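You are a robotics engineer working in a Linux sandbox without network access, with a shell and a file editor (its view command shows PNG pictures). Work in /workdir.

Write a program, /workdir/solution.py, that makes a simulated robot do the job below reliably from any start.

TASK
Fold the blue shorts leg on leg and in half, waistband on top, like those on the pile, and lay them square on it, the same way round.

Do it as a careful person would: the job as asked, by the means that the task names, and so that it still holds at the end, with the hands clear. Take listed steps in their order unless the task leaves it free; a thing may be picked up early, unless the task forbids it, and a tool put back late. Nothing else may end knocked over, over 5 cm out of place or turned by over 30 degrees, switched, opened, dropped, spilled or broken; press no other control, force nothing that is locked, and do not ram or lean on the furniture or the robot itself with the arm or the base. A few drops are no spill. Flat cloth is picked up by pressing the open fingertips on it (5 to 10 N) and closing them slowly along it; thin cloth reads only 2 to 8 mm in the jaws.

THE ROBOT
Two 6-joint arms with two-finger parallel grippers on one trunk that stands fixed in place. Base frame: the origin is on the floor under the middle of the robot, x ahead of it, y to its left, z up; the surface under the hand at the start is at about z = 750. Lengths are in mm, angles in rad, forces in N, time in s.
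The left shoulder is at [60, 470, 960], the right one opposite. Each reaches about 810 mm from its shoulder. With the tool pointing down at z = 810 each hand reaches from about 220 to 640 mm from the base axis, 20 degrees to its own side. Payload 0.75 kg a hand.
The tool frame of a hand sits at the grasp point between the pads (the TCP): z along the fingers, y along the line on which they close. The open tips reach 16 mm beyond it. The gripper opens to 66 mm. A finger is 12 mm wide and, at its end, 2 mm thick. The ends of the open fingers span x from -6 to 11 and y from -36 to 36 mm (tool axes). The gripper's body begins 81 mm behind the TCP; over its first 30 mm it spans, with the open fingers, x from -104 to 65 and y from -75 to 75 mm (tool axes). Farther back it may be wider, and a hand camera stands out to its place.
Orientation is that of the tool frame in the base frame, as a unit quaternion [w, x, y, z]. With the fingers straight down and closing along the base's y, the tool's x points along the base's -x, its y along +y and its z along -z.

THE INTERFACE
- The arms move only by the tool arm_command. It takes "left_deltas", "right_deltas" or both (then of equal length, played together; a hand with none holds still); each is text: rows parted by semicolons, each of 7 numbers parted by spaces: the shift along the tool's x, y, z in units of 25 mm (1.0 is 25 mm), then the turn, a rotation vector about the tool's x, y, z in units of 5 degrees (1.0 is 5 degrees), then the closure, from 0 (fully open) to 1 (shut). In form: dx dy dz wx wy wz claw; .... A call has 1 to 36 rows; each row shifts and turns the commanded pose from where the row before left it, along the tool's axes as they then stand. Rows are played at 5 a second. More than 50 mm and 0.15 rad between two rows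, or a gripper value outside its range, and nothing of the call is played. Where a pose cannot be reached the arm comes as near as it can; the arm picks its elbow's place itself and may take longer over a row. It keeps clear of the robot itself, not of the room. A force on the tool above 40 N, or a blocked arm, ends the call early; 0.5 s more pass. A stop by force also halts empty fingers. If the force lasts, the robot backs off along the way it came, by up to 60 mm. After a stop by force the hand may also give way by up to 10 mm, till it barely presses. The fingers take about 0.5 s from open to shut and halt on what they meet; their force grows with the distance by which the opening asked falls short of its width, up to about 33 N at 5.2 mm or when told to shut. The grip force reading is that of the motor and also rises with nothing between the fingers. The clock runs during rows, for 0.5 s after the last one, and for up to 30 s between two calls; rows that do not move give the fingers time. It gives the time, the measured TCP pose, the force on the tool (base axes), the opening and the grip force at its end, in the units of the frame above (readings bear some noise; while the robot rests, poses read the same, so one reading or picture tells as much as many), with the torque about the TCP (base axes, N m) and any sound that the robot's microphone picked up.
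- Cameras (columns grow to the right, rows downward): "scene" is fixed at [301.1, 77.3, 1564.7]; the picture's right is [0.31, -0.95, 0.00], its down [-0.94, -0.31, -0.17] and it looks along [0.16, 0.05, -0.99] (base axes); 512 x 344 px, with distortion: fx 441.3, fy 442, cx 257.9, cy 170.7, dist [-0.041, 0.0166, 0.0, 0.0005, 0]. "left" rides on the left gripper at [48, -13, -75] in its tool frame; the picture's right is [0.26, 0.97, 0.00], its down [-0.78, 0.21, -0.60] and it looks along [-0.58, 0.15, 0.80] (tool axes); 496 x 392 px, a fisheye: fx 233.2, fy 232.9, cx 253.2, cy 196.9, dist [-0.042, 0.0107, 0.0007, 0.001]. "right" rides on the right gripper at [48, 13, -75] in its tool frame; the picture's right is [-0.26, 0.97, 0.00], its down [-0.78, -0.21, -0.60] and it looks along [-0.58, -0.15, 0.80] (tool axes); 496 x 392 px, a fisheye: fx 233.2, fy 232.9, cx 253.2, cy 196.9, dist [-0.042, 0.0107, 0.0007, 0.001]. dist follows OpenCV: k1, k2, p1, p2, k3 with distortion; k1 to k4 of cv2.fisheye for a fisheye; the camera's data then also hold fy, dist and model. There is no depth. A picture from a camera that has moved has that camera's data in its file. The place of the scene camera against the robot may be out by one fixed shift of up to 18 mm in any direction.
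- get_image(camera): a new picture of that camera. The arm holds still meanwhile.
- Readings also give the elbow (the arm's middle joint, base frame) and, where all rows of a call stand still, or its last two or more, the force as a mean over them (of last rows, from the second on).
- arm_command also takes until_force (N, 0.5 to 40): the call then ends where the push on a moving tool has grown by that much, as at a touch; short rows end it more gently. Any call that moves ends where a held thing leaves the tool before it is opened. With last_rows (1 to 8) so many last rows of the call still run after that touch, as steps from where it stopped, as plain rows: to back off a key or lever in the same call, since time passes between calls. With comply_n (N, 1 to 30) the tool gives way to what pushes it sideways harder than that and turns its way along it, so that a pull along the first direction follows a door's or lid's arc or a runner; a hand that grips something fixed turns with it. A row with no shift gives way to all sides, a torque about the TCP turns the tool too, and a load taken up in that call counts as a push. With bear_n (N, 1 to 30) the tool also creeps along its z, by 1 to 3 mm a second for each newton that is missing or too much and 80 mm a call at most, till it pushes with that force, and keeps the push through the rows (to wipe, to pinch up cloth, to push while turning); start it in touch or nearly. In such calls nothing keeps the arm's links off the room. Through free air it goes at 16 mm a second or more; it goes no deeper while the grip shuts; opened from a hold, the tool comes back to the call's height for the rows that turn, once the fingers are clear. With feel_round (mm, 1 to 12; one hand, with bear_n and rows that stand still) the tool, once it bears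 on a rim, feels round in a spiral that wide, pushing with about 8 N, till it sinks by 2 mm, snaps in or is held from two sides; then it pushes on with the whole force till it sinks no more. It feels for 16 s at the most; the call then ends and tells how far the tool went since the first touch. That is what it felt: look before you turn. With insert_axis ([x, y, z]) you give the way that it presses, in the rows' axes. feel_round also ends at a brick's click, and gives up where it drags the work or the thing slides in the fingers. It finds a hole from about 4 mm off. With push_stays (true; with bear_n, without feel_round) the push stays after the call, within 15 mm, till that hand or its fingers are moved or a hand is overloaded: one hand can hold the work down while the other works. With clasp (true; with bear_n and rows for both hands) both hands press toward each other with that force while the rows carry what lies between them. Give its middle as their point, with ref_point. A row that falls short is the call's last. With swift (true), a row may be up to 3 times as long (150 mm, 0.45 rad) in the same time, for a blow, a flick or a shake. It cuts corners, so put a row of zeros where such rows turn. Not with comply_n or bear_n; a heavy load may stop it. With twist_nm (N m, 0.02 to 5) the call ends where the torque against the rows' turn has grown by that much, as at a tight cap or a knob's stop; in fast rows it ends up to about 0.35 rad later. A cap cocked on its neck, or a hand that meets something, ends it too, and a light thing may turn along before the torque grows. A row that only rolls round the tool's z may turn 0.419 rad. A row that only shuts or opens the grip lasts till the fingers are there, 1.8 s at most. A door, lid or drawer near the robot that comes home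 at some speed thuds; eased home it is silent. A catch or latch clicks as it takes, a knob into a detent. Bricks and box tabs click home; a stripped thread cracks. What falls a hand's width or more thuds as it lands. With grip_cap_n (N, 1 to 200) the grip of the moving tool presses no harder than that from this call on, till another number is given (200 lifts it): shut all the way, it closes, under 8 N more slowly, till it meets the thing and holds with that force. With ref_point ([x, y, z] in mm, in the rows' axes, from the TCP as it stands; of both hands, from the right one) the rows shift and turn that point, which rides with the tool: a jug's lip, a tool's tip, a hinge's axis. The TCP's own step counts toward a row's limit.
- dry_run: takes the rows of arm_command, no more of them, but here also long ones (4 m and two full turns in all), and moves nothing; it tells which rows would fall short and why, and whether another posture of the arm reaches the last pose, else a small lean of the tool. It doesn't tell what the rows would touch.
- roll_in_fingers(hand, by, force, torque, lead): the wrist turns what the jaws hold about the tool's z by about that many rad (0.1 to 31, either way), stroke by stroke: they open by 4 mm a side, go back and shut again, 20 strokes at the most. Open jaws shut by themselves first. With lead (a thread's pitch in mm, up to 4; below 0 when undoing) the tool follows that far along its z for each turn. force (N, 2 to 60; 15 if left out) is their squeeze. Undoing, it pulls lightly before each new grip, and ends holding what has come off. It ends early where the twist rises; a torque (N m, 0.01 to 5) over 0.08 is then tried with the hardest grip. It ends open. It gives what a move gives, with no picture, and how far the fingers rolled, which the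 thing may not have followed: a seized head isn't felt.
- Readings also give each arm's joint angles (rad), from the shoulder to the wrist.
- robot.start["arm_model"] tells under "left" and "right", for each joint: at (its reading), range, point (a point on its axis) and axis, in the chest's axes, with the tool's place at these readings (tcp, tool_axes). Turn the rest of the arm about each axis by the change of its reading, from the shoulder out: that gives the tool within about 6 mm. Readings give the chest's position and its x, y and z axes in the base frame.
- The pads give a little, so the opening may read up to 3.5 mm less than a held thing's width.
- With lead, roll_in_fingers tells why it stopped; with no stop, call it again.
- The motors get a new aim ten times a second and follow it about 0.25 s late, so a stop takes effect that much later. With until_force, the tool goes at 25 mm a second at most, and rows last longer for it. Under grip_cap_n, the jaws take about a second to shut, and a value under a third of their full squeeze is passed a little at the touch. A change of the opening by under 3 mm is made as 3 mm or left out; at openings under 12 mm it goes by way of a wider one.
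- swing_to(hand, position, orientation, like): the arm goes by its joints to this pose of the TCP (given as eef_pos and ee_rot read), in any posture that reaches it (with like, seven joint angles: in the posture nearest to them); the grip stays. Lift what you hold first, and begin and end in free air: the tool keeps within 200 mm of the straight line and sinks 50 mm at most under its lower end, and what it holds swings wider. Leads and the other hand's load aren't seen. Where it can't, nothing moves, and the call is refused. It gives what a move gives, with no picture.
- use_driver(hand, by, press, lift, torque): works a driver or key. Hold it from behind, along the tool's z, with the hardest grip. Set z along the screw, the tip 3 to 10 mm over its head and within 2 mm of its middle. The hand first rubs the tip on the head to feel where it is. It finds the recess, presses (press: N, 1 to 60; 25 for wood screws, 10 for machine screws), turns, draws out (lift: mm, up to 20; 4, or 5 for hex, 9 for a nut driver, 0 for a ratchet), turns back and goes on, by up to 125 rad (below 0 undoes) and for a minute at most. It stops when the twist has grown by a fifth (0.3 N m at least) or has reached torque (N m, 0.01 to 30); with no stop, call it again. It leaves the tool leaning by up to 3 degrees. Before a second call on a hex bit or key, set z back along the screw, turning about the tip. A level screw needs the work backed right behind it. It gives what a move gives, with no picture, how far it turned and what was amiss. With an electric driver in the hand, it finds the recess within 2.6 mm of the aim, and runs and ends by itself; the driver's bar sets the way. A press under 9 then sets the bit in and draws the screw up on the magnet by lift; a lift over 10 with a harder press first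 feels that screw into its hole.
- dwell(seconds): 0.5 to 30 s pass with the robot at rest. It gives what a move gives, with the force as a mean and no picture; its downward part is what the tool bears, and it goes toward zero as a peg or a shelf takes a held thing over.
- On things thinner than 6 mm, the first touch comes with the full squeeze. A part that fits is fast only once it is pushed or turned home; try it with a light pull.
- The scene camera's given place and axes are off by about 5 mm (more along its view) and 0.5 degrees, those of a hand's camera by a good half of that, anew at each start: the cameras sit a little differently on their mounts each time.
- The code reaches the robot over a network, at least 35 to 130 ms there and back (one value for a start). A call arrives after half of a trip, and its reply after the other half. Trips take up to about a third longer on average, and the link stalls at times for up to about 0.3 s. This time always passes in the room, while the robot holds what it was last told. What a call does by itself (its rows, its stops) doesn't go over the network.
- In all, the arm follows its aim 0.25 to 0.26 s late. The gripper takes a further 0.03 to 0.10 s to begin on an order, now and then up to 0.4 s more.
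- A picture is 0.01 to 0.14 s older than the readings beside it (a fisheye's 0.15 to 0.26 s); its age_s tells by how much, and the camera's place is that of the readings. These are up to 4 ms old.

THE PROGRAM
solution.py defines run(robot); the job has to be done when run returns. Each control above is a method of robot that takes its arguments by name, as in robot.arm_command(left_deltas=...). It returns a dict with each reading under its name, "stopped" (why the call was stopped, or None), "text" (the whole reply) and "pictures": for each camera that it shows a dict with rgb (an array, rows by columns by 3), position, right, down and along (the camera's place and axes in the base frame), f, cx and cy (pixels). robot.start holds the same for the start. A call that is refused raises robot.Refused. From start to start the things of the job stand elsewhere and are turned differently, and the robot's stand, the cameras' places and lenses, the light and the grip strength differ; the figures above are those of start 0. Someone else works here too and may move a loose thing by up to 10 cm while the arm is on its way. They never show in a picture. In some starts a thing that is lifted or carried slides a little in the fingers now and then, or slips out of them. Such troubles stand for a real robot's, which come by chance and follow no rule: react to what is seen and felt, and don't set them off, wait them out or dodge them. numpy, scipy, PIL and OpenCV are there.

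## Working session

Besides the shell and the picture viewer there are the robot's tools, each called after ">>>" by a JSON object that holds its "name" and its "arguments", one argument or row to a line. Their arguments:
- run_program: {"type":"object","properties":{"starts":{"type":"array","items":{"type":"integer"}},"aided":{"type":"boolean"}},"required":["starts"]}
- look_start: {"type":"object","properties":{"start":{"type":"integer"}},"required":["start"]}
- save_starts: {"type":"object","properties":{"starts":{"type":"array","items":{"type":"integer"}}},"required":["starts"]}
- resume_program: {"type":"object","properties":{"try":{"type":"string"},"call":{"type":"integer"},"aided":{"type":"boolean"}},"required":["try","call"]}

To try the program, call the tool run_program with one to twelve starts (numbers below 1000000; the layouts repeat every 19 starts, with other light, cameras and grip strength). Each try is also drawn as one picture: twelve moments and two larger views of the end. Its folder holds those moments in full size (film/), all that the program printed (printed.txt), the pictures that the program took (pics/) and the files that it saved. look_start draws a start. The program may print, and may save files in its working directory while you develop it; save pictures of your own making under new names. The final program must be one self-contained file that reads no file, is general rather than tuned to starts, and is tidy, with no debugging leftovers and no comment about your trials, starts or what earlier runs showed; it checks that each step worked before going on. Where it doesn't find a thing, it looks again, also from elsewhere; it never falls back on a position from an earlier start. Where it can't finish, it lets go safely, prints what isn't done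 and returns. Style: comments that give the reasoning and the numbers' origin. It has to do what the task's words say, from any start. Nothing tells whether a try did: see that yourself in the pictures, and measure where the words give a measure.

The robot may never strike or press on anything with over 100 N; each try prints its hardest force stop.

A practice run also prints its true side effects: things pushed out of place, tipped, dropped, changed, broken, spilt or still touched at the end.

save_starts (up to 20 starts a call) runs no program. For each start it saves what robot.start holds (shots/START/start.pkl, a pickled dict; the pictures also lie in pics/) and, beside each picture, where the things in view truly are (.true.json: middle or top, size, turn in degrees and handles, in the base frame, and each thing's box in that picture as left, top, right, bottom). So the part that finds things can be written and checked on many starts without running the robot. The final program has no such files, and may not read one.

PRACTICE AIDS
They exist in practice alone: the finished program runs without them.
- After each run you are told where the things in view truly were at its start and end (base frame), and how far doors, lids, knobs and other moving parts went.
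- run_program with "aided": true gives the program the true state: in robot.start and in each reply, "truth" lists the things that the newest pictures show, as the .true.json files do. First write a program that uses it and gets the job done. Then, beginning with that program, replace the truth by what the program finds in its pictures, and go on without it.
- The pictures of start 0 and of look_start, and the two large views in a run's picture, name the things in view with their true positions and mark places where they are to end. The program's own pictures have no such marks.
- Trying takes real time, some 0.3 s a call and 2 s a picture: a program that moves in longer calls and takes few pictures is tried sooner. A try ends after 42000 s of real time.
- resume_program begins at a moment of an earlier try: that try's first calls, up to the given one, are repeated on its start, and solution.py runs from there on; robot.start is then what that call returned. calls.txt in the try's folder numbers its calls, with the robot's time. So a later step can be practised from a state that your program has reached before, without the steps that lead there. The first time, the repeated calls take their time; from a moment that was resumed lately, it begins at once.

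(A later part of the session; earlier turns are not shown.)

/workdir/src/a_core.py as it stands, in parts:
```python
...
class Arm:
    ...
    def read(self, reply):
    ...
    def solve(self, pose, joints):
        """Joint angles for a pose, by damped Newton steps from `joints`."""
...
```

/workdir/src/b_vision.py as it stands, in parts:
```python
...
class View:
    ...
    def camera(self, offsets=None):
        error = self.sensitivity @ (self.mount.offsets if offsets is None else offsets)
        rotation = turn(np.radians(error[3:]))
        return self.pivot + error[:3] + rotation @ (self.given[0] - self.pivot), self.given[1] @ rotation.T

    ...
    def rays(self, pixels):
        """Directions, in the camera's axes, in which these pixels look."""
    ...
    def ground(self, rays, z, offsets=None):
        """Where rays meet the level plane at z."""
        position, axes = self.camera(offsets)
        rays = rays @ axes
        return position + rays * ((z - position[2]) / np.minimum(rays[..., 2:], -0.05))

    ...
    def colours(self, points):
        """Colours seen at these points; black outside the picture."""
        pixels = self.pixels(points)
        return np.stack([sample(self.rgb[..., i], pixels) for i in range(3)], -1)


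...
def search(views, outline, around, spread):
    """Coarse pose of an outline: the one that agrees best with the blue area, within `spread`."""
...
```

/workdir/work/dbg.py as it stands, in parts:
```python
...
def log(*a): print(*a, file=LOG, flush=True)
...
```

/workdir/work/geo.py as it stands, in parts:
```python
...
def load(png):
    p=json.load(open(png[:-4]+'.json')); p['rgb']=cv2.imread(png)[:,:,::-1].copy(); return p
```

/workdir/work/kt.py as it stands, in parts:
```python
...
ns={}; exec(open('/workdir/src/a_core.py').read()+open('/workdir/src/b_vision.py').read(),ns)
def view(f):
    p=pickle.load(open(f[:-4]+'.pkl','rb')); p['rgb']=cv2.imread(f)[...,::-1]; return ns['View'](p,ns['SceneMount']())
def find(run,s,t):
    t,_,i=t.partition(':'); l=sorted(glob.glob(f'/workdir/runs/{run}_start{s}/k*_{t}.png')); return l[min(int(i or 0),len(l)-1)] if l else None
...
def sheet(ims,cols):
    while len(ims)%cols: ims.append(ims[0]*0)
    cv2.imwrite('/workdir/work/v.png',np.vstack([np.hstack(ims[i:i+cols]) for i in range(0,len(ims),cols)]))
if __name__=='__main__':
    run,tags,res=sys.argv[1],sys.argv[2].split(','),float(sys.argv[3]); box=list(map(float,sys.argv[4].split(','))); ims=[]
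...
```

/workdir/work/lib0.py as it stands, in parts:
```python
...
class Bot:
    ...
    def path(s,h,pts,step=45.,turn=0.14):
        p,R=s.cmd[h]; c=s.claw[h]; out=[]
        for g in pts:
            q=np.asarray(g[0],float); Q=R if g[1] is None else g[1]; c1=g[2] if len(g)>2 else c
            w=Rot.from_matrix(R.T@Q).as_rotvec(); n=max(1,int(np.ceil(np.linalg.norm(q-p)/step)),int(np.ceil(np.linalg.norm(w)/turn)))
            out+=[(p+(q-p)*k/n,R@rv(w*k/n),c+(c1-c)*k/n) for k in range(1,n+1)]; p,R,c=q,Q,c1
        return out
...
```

View /workdir/work/v.png

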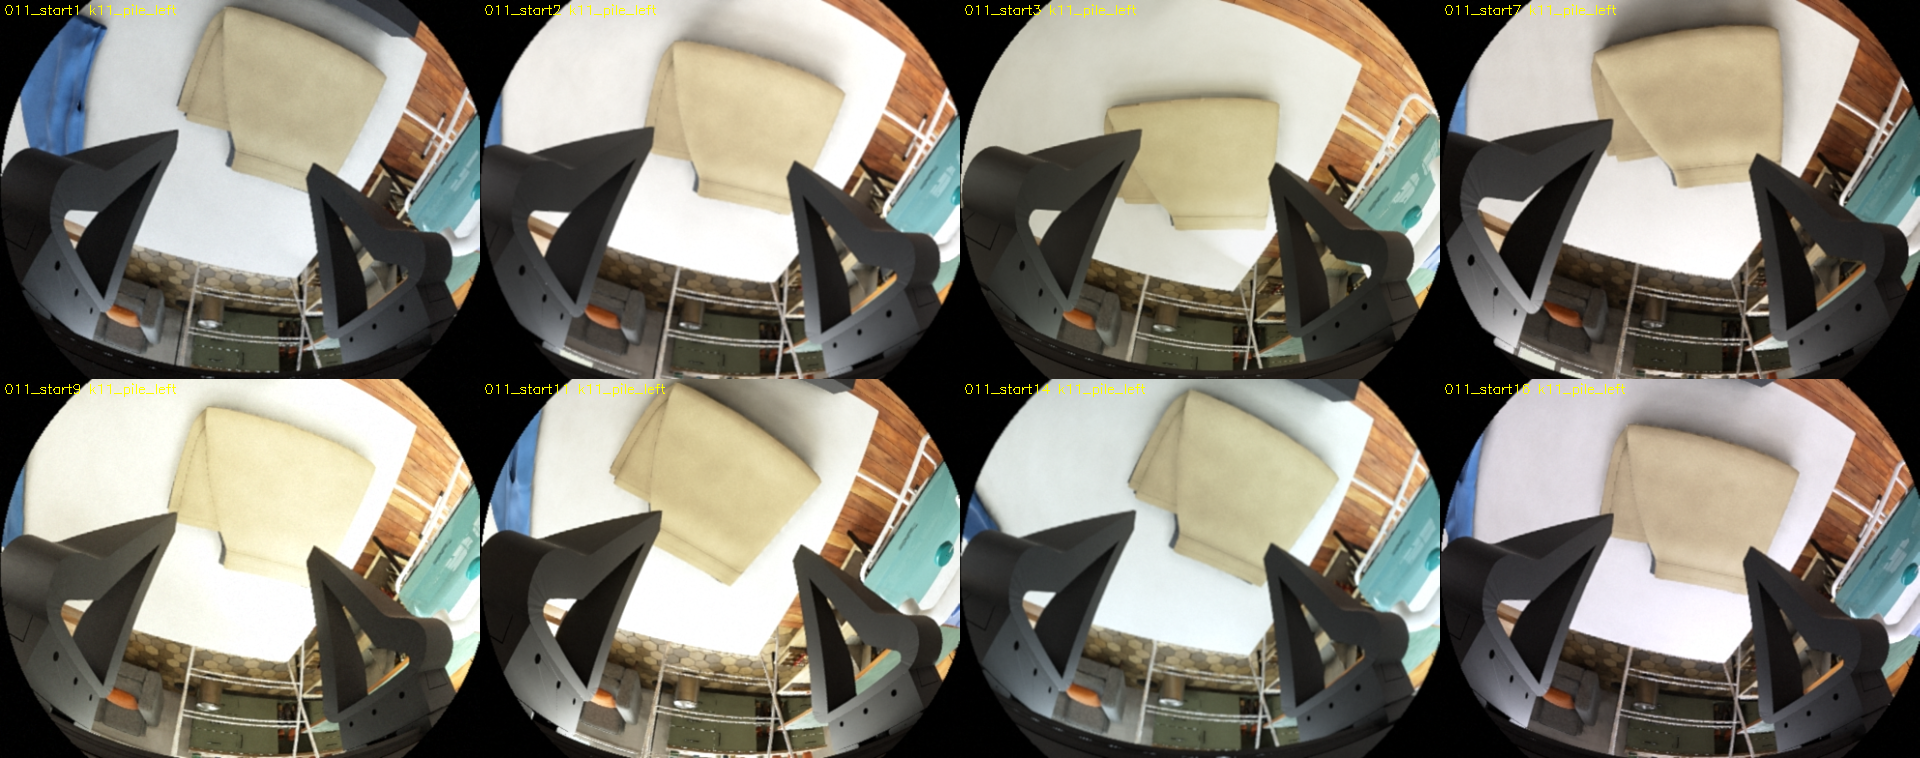

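View /workdir/runs/011_start14/film.png

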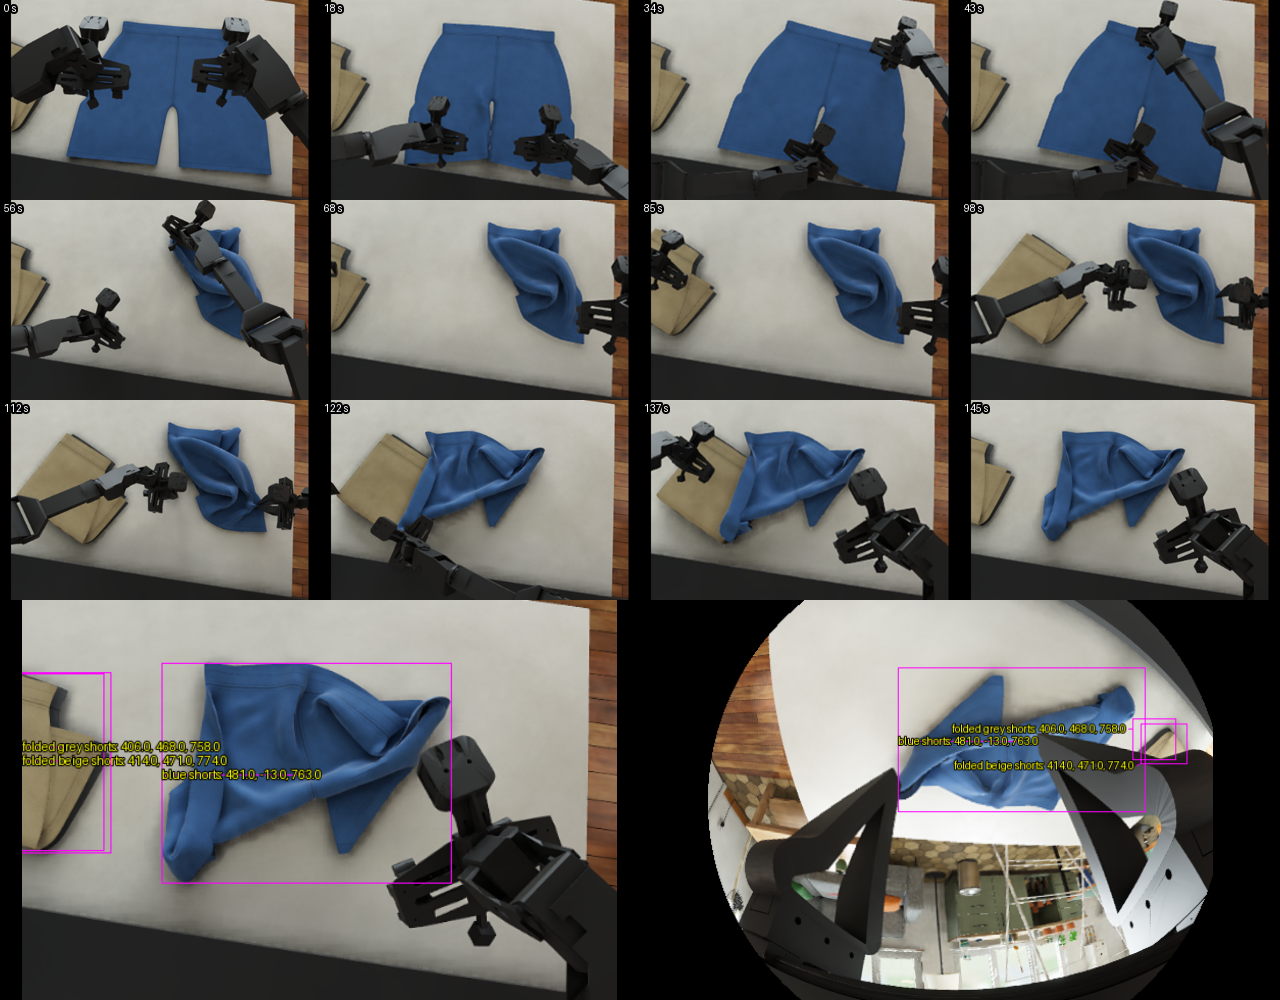

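```bash
cd /workdir; grep -B4 -A3 -iE "stop" runs/009_start9/log.txt | cut -c1-170 | head -24; ls runs/009_start9/*.png runs/011_start14/film | tr '\n' ' '
```

```text
topslide t=18.6 l tip=[391. 543. 782.] off=[ 9. 10. 11.] F=[ 4.  9. 14.] gap=65.0 sq=0.2
  # topslide own [[217, -274, 756], [180, 359, 757], [666, 268, 757], [688, -125, 760]] neck [677.0, 70.0, 753.0] top 767.0
  # topslide beige [406.0, 584.0, 774.0] -87.0
  # topslide grey  [400.0, 572.0, 758.0] -90.0
!! STOPPED 24.1 ['left'] stopped in row 1 (left hand): the force on the tool passed its limit at 40 N (the readings are from after the stop); the commanded pose is now th
  # beside own [[217, -274, 756], [180, 359, 757], [666, 268, 757], [688, -125, 760]] neck [677.0, 70.0, 753.0] top 767.0
beside t=25.9 l tip=[430. 827. 815.] off=[24.  5. 42.] F=[-11. -19.  29.] gap=66.0 sq=0.0
!! STOPPED 27.3 ['left'] stopped in row 2 (left hand): the force on the tool changed by as much as was asked; the commanded pose now lies on the row's line, as far along 
pushed t=27.3 l tip=[430. 828. 817.] off=[0. 0. 0.] F=[-7. -6.  2.] gap=66.0 sq=0.0
  # end own [[217, -274, 756], [180, 359, 757], [666, 268, 757], [688, -125, 760]] neck [677.0, 70.0, 753.0] top 767.0
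runs/009_start9/film.png runs/009_start9/k01_pile_left.png runs/009_start9/k02_pile_scene.png runs/009_start9/k03_pile_left.png runs/009_start9/k04_pile_scene.png runs/009_start9/k05_topslide_left.png runs/009_start9/k06_topslide_scene.png runs/009_start9/k07_beside_left.png runs/009_start9/k08_end_left.png runs/009_start9/k09_end_scene.png  runs/011_start14/film: 00_0s.png 01_18s.png 02_34s.png 03_43s.png 04_56s.png 05_68s.png 06_85s.png 07_98s.png 08_112s.png 09_122s.png 10_137s.png 11_145s.png 
```

```bash
cd /workdir; python - <<'E'
import cv2,pickle,numpy as np,glob
fs=['runs/009_start9/k01_pile_left','runs/009_start9/k07_beside_left','runs/011_start1/k11_pile_left',sorted(glob.glob('runs/011_start10/k*_pushed_left.png'))[0][:-4]]
ims=[]
for f in fs:
    p=pickle.load(open(f+'.pkl','rb')); print(f,np.round(p['position']),np.round(p['along'],2))
    im=cv2.resize(cv2.imread(f+'.png'),None,fx=1.9,fy=1.9,interpolation=cv2.INTER_CUBIC); ims.append(im)
cv2.imwrite('work/v.png',np.vstack([np.hstack(ims[:2]),np.hstack(ims[2:])]))
E
grep -h -o '"name": "iron"[^}]*' runs/011_start*/pics/*.json runs/009_start9/pics/*.json 2>/dev/null | head -2; ls runs/011_start1/pics | head
```

```text
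runs/009_start9/k01_pile_left [ 262.  612. 1085.] [ 0.57  0.13 -0.81]
runs/009_start9/k07_beside_left [429. 772. 905.] [-0.    0.63 -0.78]
runs/011_start1/k11_pile_left [ 294.  402. 1123.] [ 0.59  0.13 -0.8 ]
runs/011_start10/k31_pushed_left [483. 367. 830.] [-0.15  0.8  -0.58]
000_left.json
000_left.png
000_right.json
000_right.png
000_scene.json
000_scene.png
002_left.json
002_left.png
003_right.json
003_right.png
```

View /workdir/work/v.png

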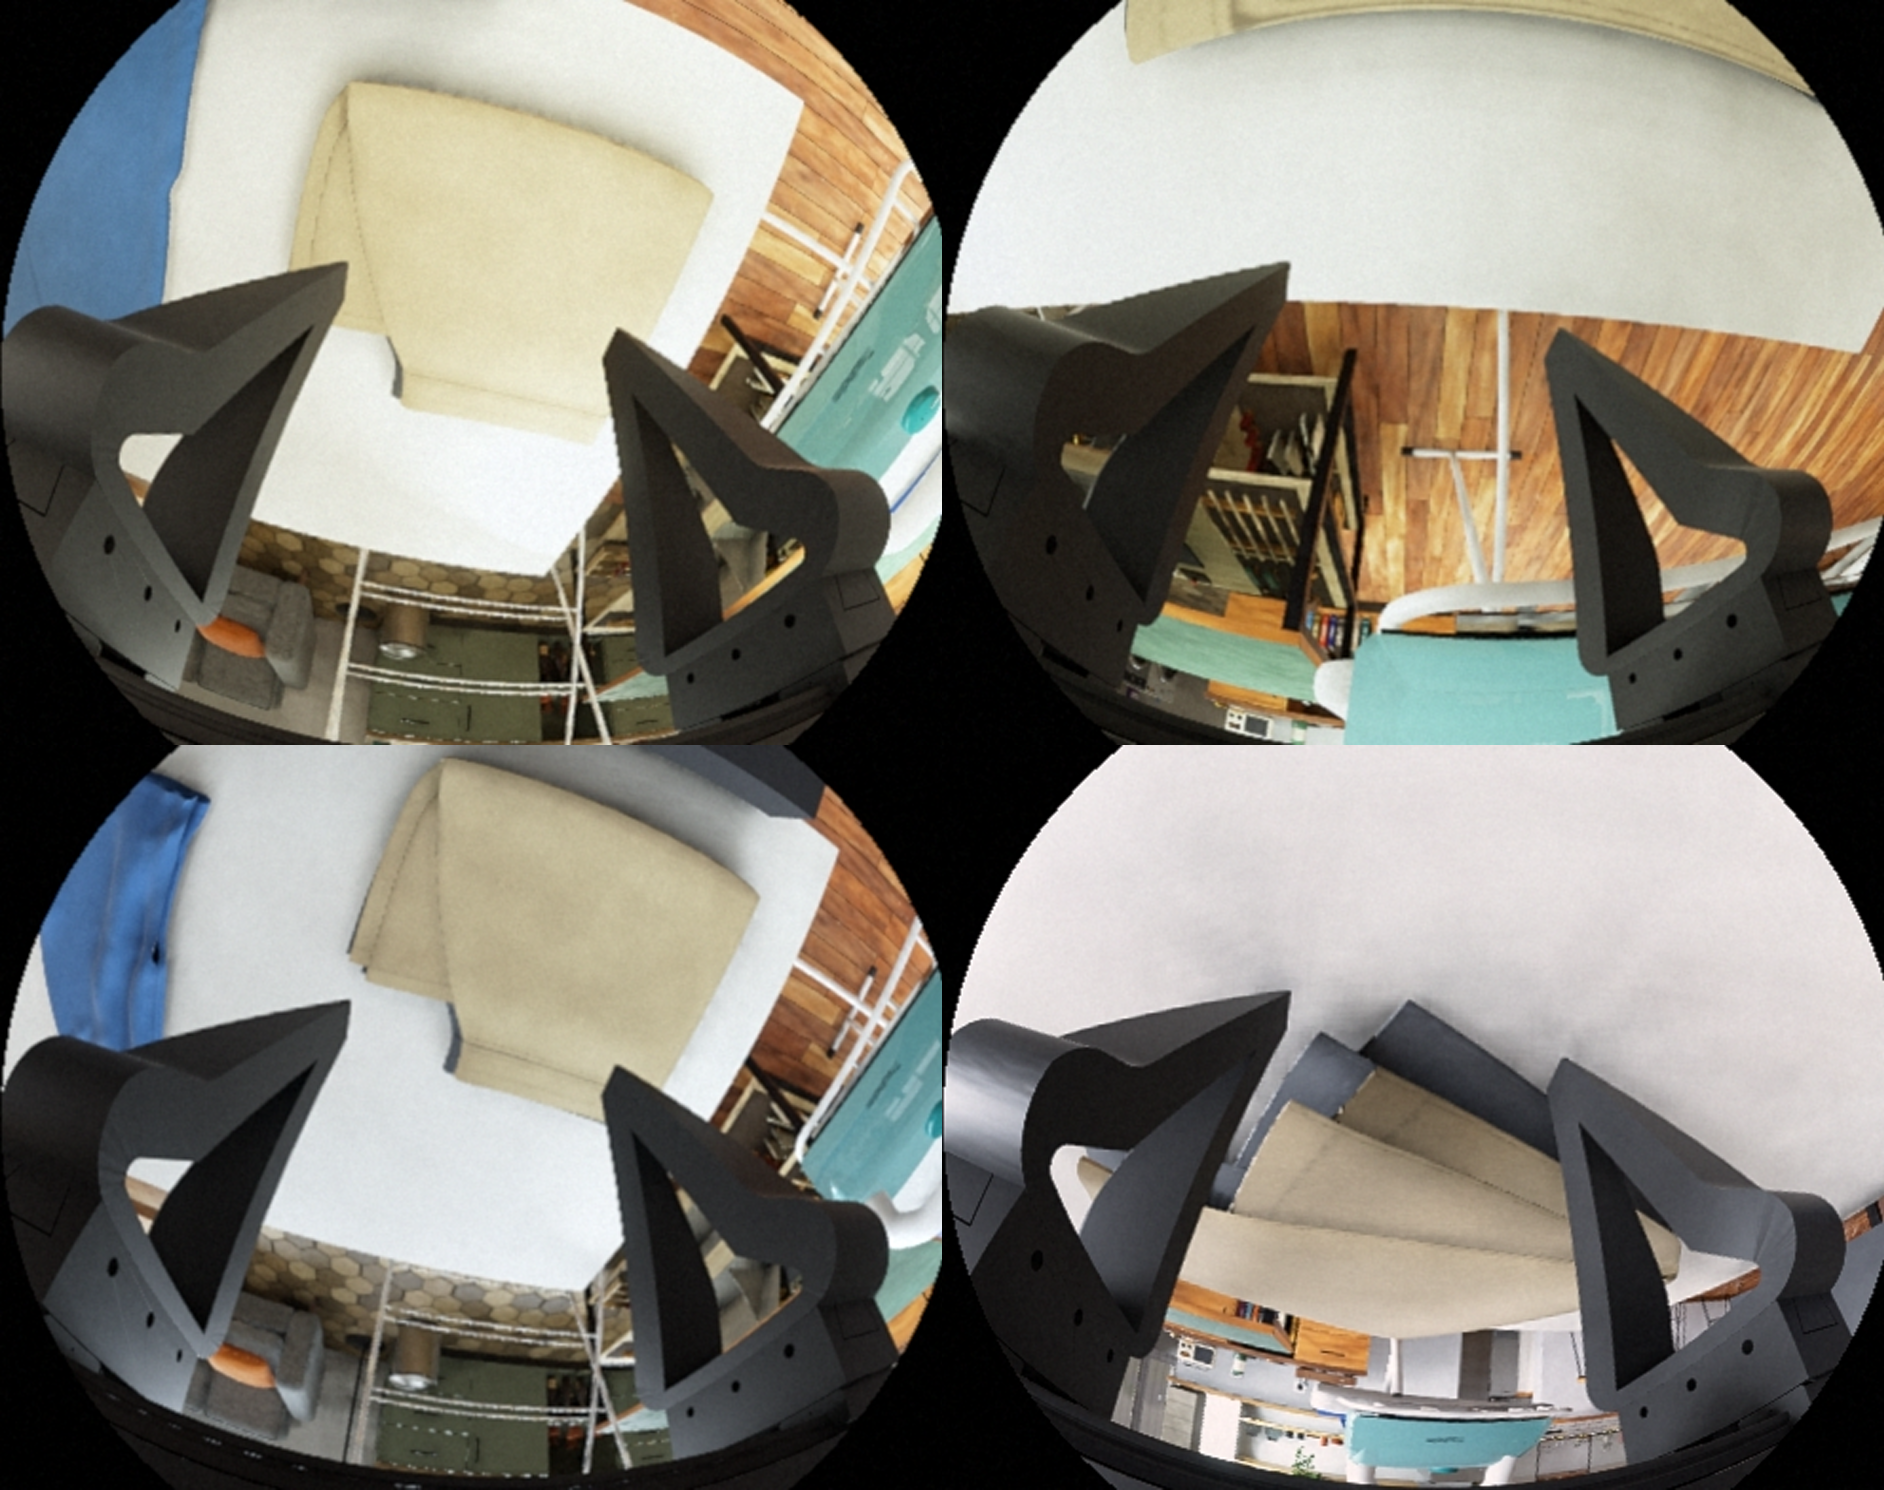

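```bash
cd /workdir; cat > /tmp/t.py <<'E'
import sys; sys.path.insert(0,'work')
from kt import *
a=view('runs/009_start9/k01_pile_left.png'); b=view('runs/009_start9/k07_beside_left.png')
def ray(v,p): 
    pos,ax=v.camera(); return pos, v.rays(np.array(p,float)/1.9)@ax
def tri(pa,pb):
    (o,d),(o2,d2)=ray(a,pa),ray(b,pb); t=np.linalg.solve(np.c_[d[1:],-d2[1:]],(o2-o)[1:]); return (o+t[0]*d).round(),(o2+t[1]*d2).round()
print('rail',tri((800,365),(1530-942,595)),tri((880,205),(1700-942,578)))
print('iron sole',tri((790,410),(1450-942,635)))
for z in (860,870): print('corner',b.ground(b.rays(np.array([1385-942,620.])/1.9),z).round())
print('table edge',a.ground(a.rays(np.array([[803,102],[552,575.]])/1.9),750).round(), b.ground(b.rays(np.array([[1400-942,305.]])/1.9),750).round())
E
python /tmp/t.py; python work/kt.py 011 pile_left:0 2 150,700,250,1000,782 4 1 2 3 7 9 11 14 16
```

```text
rail (array([345., 872., 864.]), array([400., 872., 864.])) (array([211., 864., 868.]), array([356., 864., 868.]))
iron sole (array([381., 887., 870.]), array([418., 887., 870.]))
corner [436. 907. 860.]
corner [435. 877. 870.]
table edge [[150. 854. 750.]
 [849. 877. 750.]] [[440. 863. 750.]]
```

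View /workdir/work/v.png

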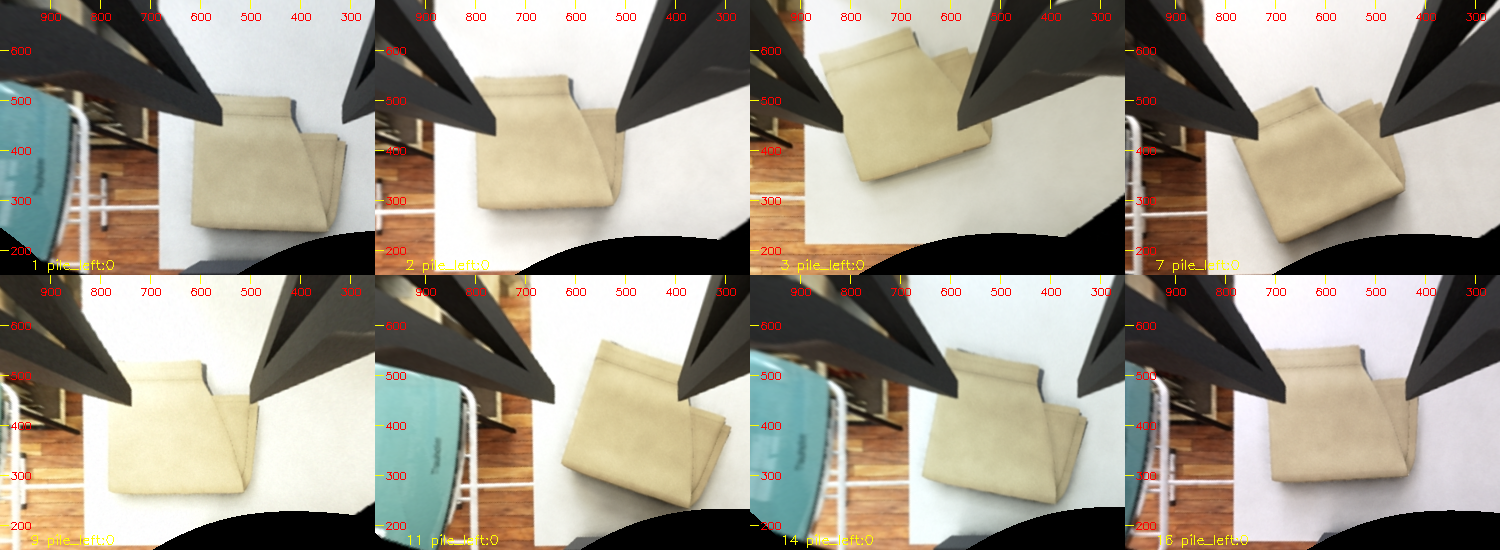

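```bash
cd /workdir; python work/kt.py 011 gap_left 0.9,0 0 0 2>/dev/null; cat > /tmp/t.py <<'E'
import sys,re; sys.path.insert(0,'work')
from kt import *
ims=[]
for run,tag,ss in (('011','gap_left',[8,15,10,2,7,12]),('009','gap_right',[2,3,10,11,12,14])):
  for s in ss:
    t=open(f'runs/{run}_start{s}/log.txt').read(); x,y,a=map(float,re.search(r'shorts \[(.*?)\]',t).group(1).split())
    F=ns['Frame'](x,y,a); v=view(find(run,s,tag))
    U,V=np.meshgrid(np.arange(230,-30,-0.7),np.arange(110,-110,-0.7),indexing='ij')
    im=np.ascontiguousarray(v.colours(F.origin+U[...,None]*F.u+V[...,None]*F.v+[0,0,755]).clip(0,255).astype('u1')[...,::-1])
    for w in (-33,0,33): cv2.circle(im,(int((110-w)/0.7),int(180/0.7)),3,(0,0,255),-1)
    cv2.putText(im,f'{run} {s}',(5,15),0,0.5,(0,255,255)); ims.append(im)
sheet(ims,6)
E
python /tmp/t.py
```

```text
(no output)
```

View /workdir/work/v.png

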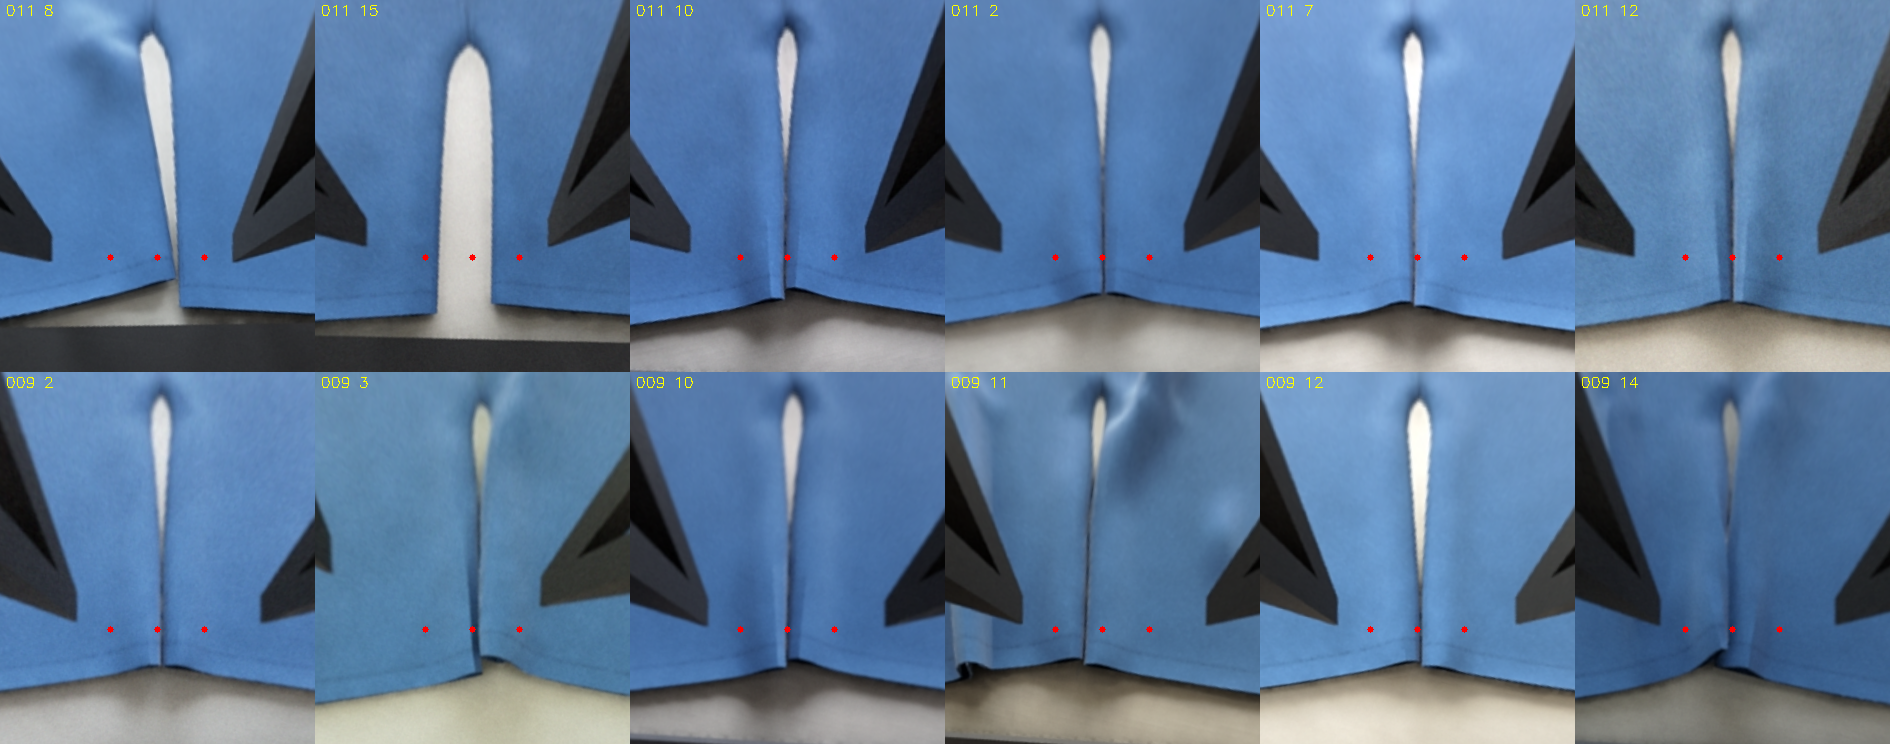

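```bash
cd /workdir; cat > work/piledata.py <<'E'
import sys,re,glob; sys.path.insert(0,'/workdir/work')
from kt import *
def data(run='011'):
    out=[]
    for d in sorted(glob.glob(f'/workdir/runs/{run}_start*')):
        t=open(d+'/log.txt').read(); m=re.search(r'# \w+ beige \[(.*?)\] (\S+)',t)
        fs=sorted(glob.glob(d+'/k*_pile_left.png'))
        # truth at each pile picture: last beige line before the next 'pull at'/'push at'/'piece' entry
        cur=None; seq=[]; blocks=re.split(r'(?m)^goal .*$',t)
        for i,b in enumerate(blocks[:3]):
            part=b.split('pull at')[0].split('overP')[0]
            for m in re.finditer(r'# \w+ beige \[(.*?)\] (\S+)',part): cur=[*map(float,m.group(1).split(','))][:2]+[float(m.group(2))+90]
            seq.append(cur)
        for f,c in zip(fs[:len(fs)-2],seq): out.append((f,c))
    return out
if __name__=='__main__':
    acc=[];ims=[]
    for f,c in data():
        F=ns['Frame'](*c); v=view(f)
        U,V=np.meshgrid(np.arange(200,-200,-0.5),np.arange(220,-220,-0.5),indexing='ij')
        col=v.colours(F.origin+U[...,None]*F.u+V[...,None]*F.v+[0,0,778]); acc.append(col)
        t=(col[...,2]-col[...,0])/(col[...,2]+col[...,0]+20); print(f[14:30],c,'beige',col[400:500,300:500].reshape(-1,3).mean(0).round(),np.median(t[400:500,300:500]).round(2),'table',np.median(t[650:750,800:]).round(2),col[650:750,800:].reshape(-1,3).mean(0).round())
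    im=np.ascontiguousarray(np.median(acc,0).astype('u1')[...,::-1])
    for k in range(-200,201,50):
        cv2.line(im,(0,(200-k)*2),(880,(200-k)*2),(0,0,255)); cv2.putText(im,str(k),(2,(200-k)*2-2),0,0.4,(0,0,255)); cv2.line(im,((220-k)*2,0),((220-k)*2,800),(0,0,255)); cv2.putText(im,str(k),((220-k)*2+2,12),0,0.4,(0,0,255))
    cv2.imwrite('/workdir/work/v.png',im)
E
python work/piledata.py | awk 'NR%3==1'
```

```text
011_start1/k11_p [375.0, 459.0, -2.0] beige [192. 182. 150.] -0.12 table 0.0 [23. 24. 24.]
011_start10/k11_ [427.0, 616.0, 0.0] beige [194. 175. 144.] -0.14 table -0.01 [222. 216. 216.]
011_start11/k11_ [400.0, 443.0, -19.0] beige [216. 202. 153.] -0.16 table 0.0 [0. 0. 0.]
011_start12/k12_ [394.0, 426.0, -20.0] beige [228. 210. 163.] -0.16 table 0.0 [0. 0. 0.]
011_start14/k12_ [408.0, 385.0, -21.0] beige [191. 183. 146.] -0.13 table 0.0 [60. 62. 60.]
011_start15/k12_ [415.0, 372.0, -8.0] beige [194. 179. 141.] -0.15 table -0.02 [165. 163. 158.]
011_start16/k12_ [416.0, 412.0, -14.0] beige [207. 185. 156.] -0.13 table 0.0 [97. 95. 97.]
011_start2/k12_p [415.0, 428.0, -13.0] beige [206. 187. 149.] -0.15 table -0.02 [171. 169. 165.]
011_start3/k12_p [458.0, 464.0, -14.0] beige [202. 186. 136.] -0.19 table -0.05 [211. 209. 189.]
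011_start7/k12_p [404.0, 450.0, -9.0] beige [206. 186. 147.] -0.16 table -0.02 [121. 118. 114.]
011_start8/k12_p [388.0, 420.0, -15.0] beige [187. 177. 145.] -0.12 table 0.0 [21. 21. 21.]
011_start9/k12_p [402.0, 457.0, -15.0] beige [236. 224. 175.] -0.14 table 0.0 [82. 82. 76.]
```

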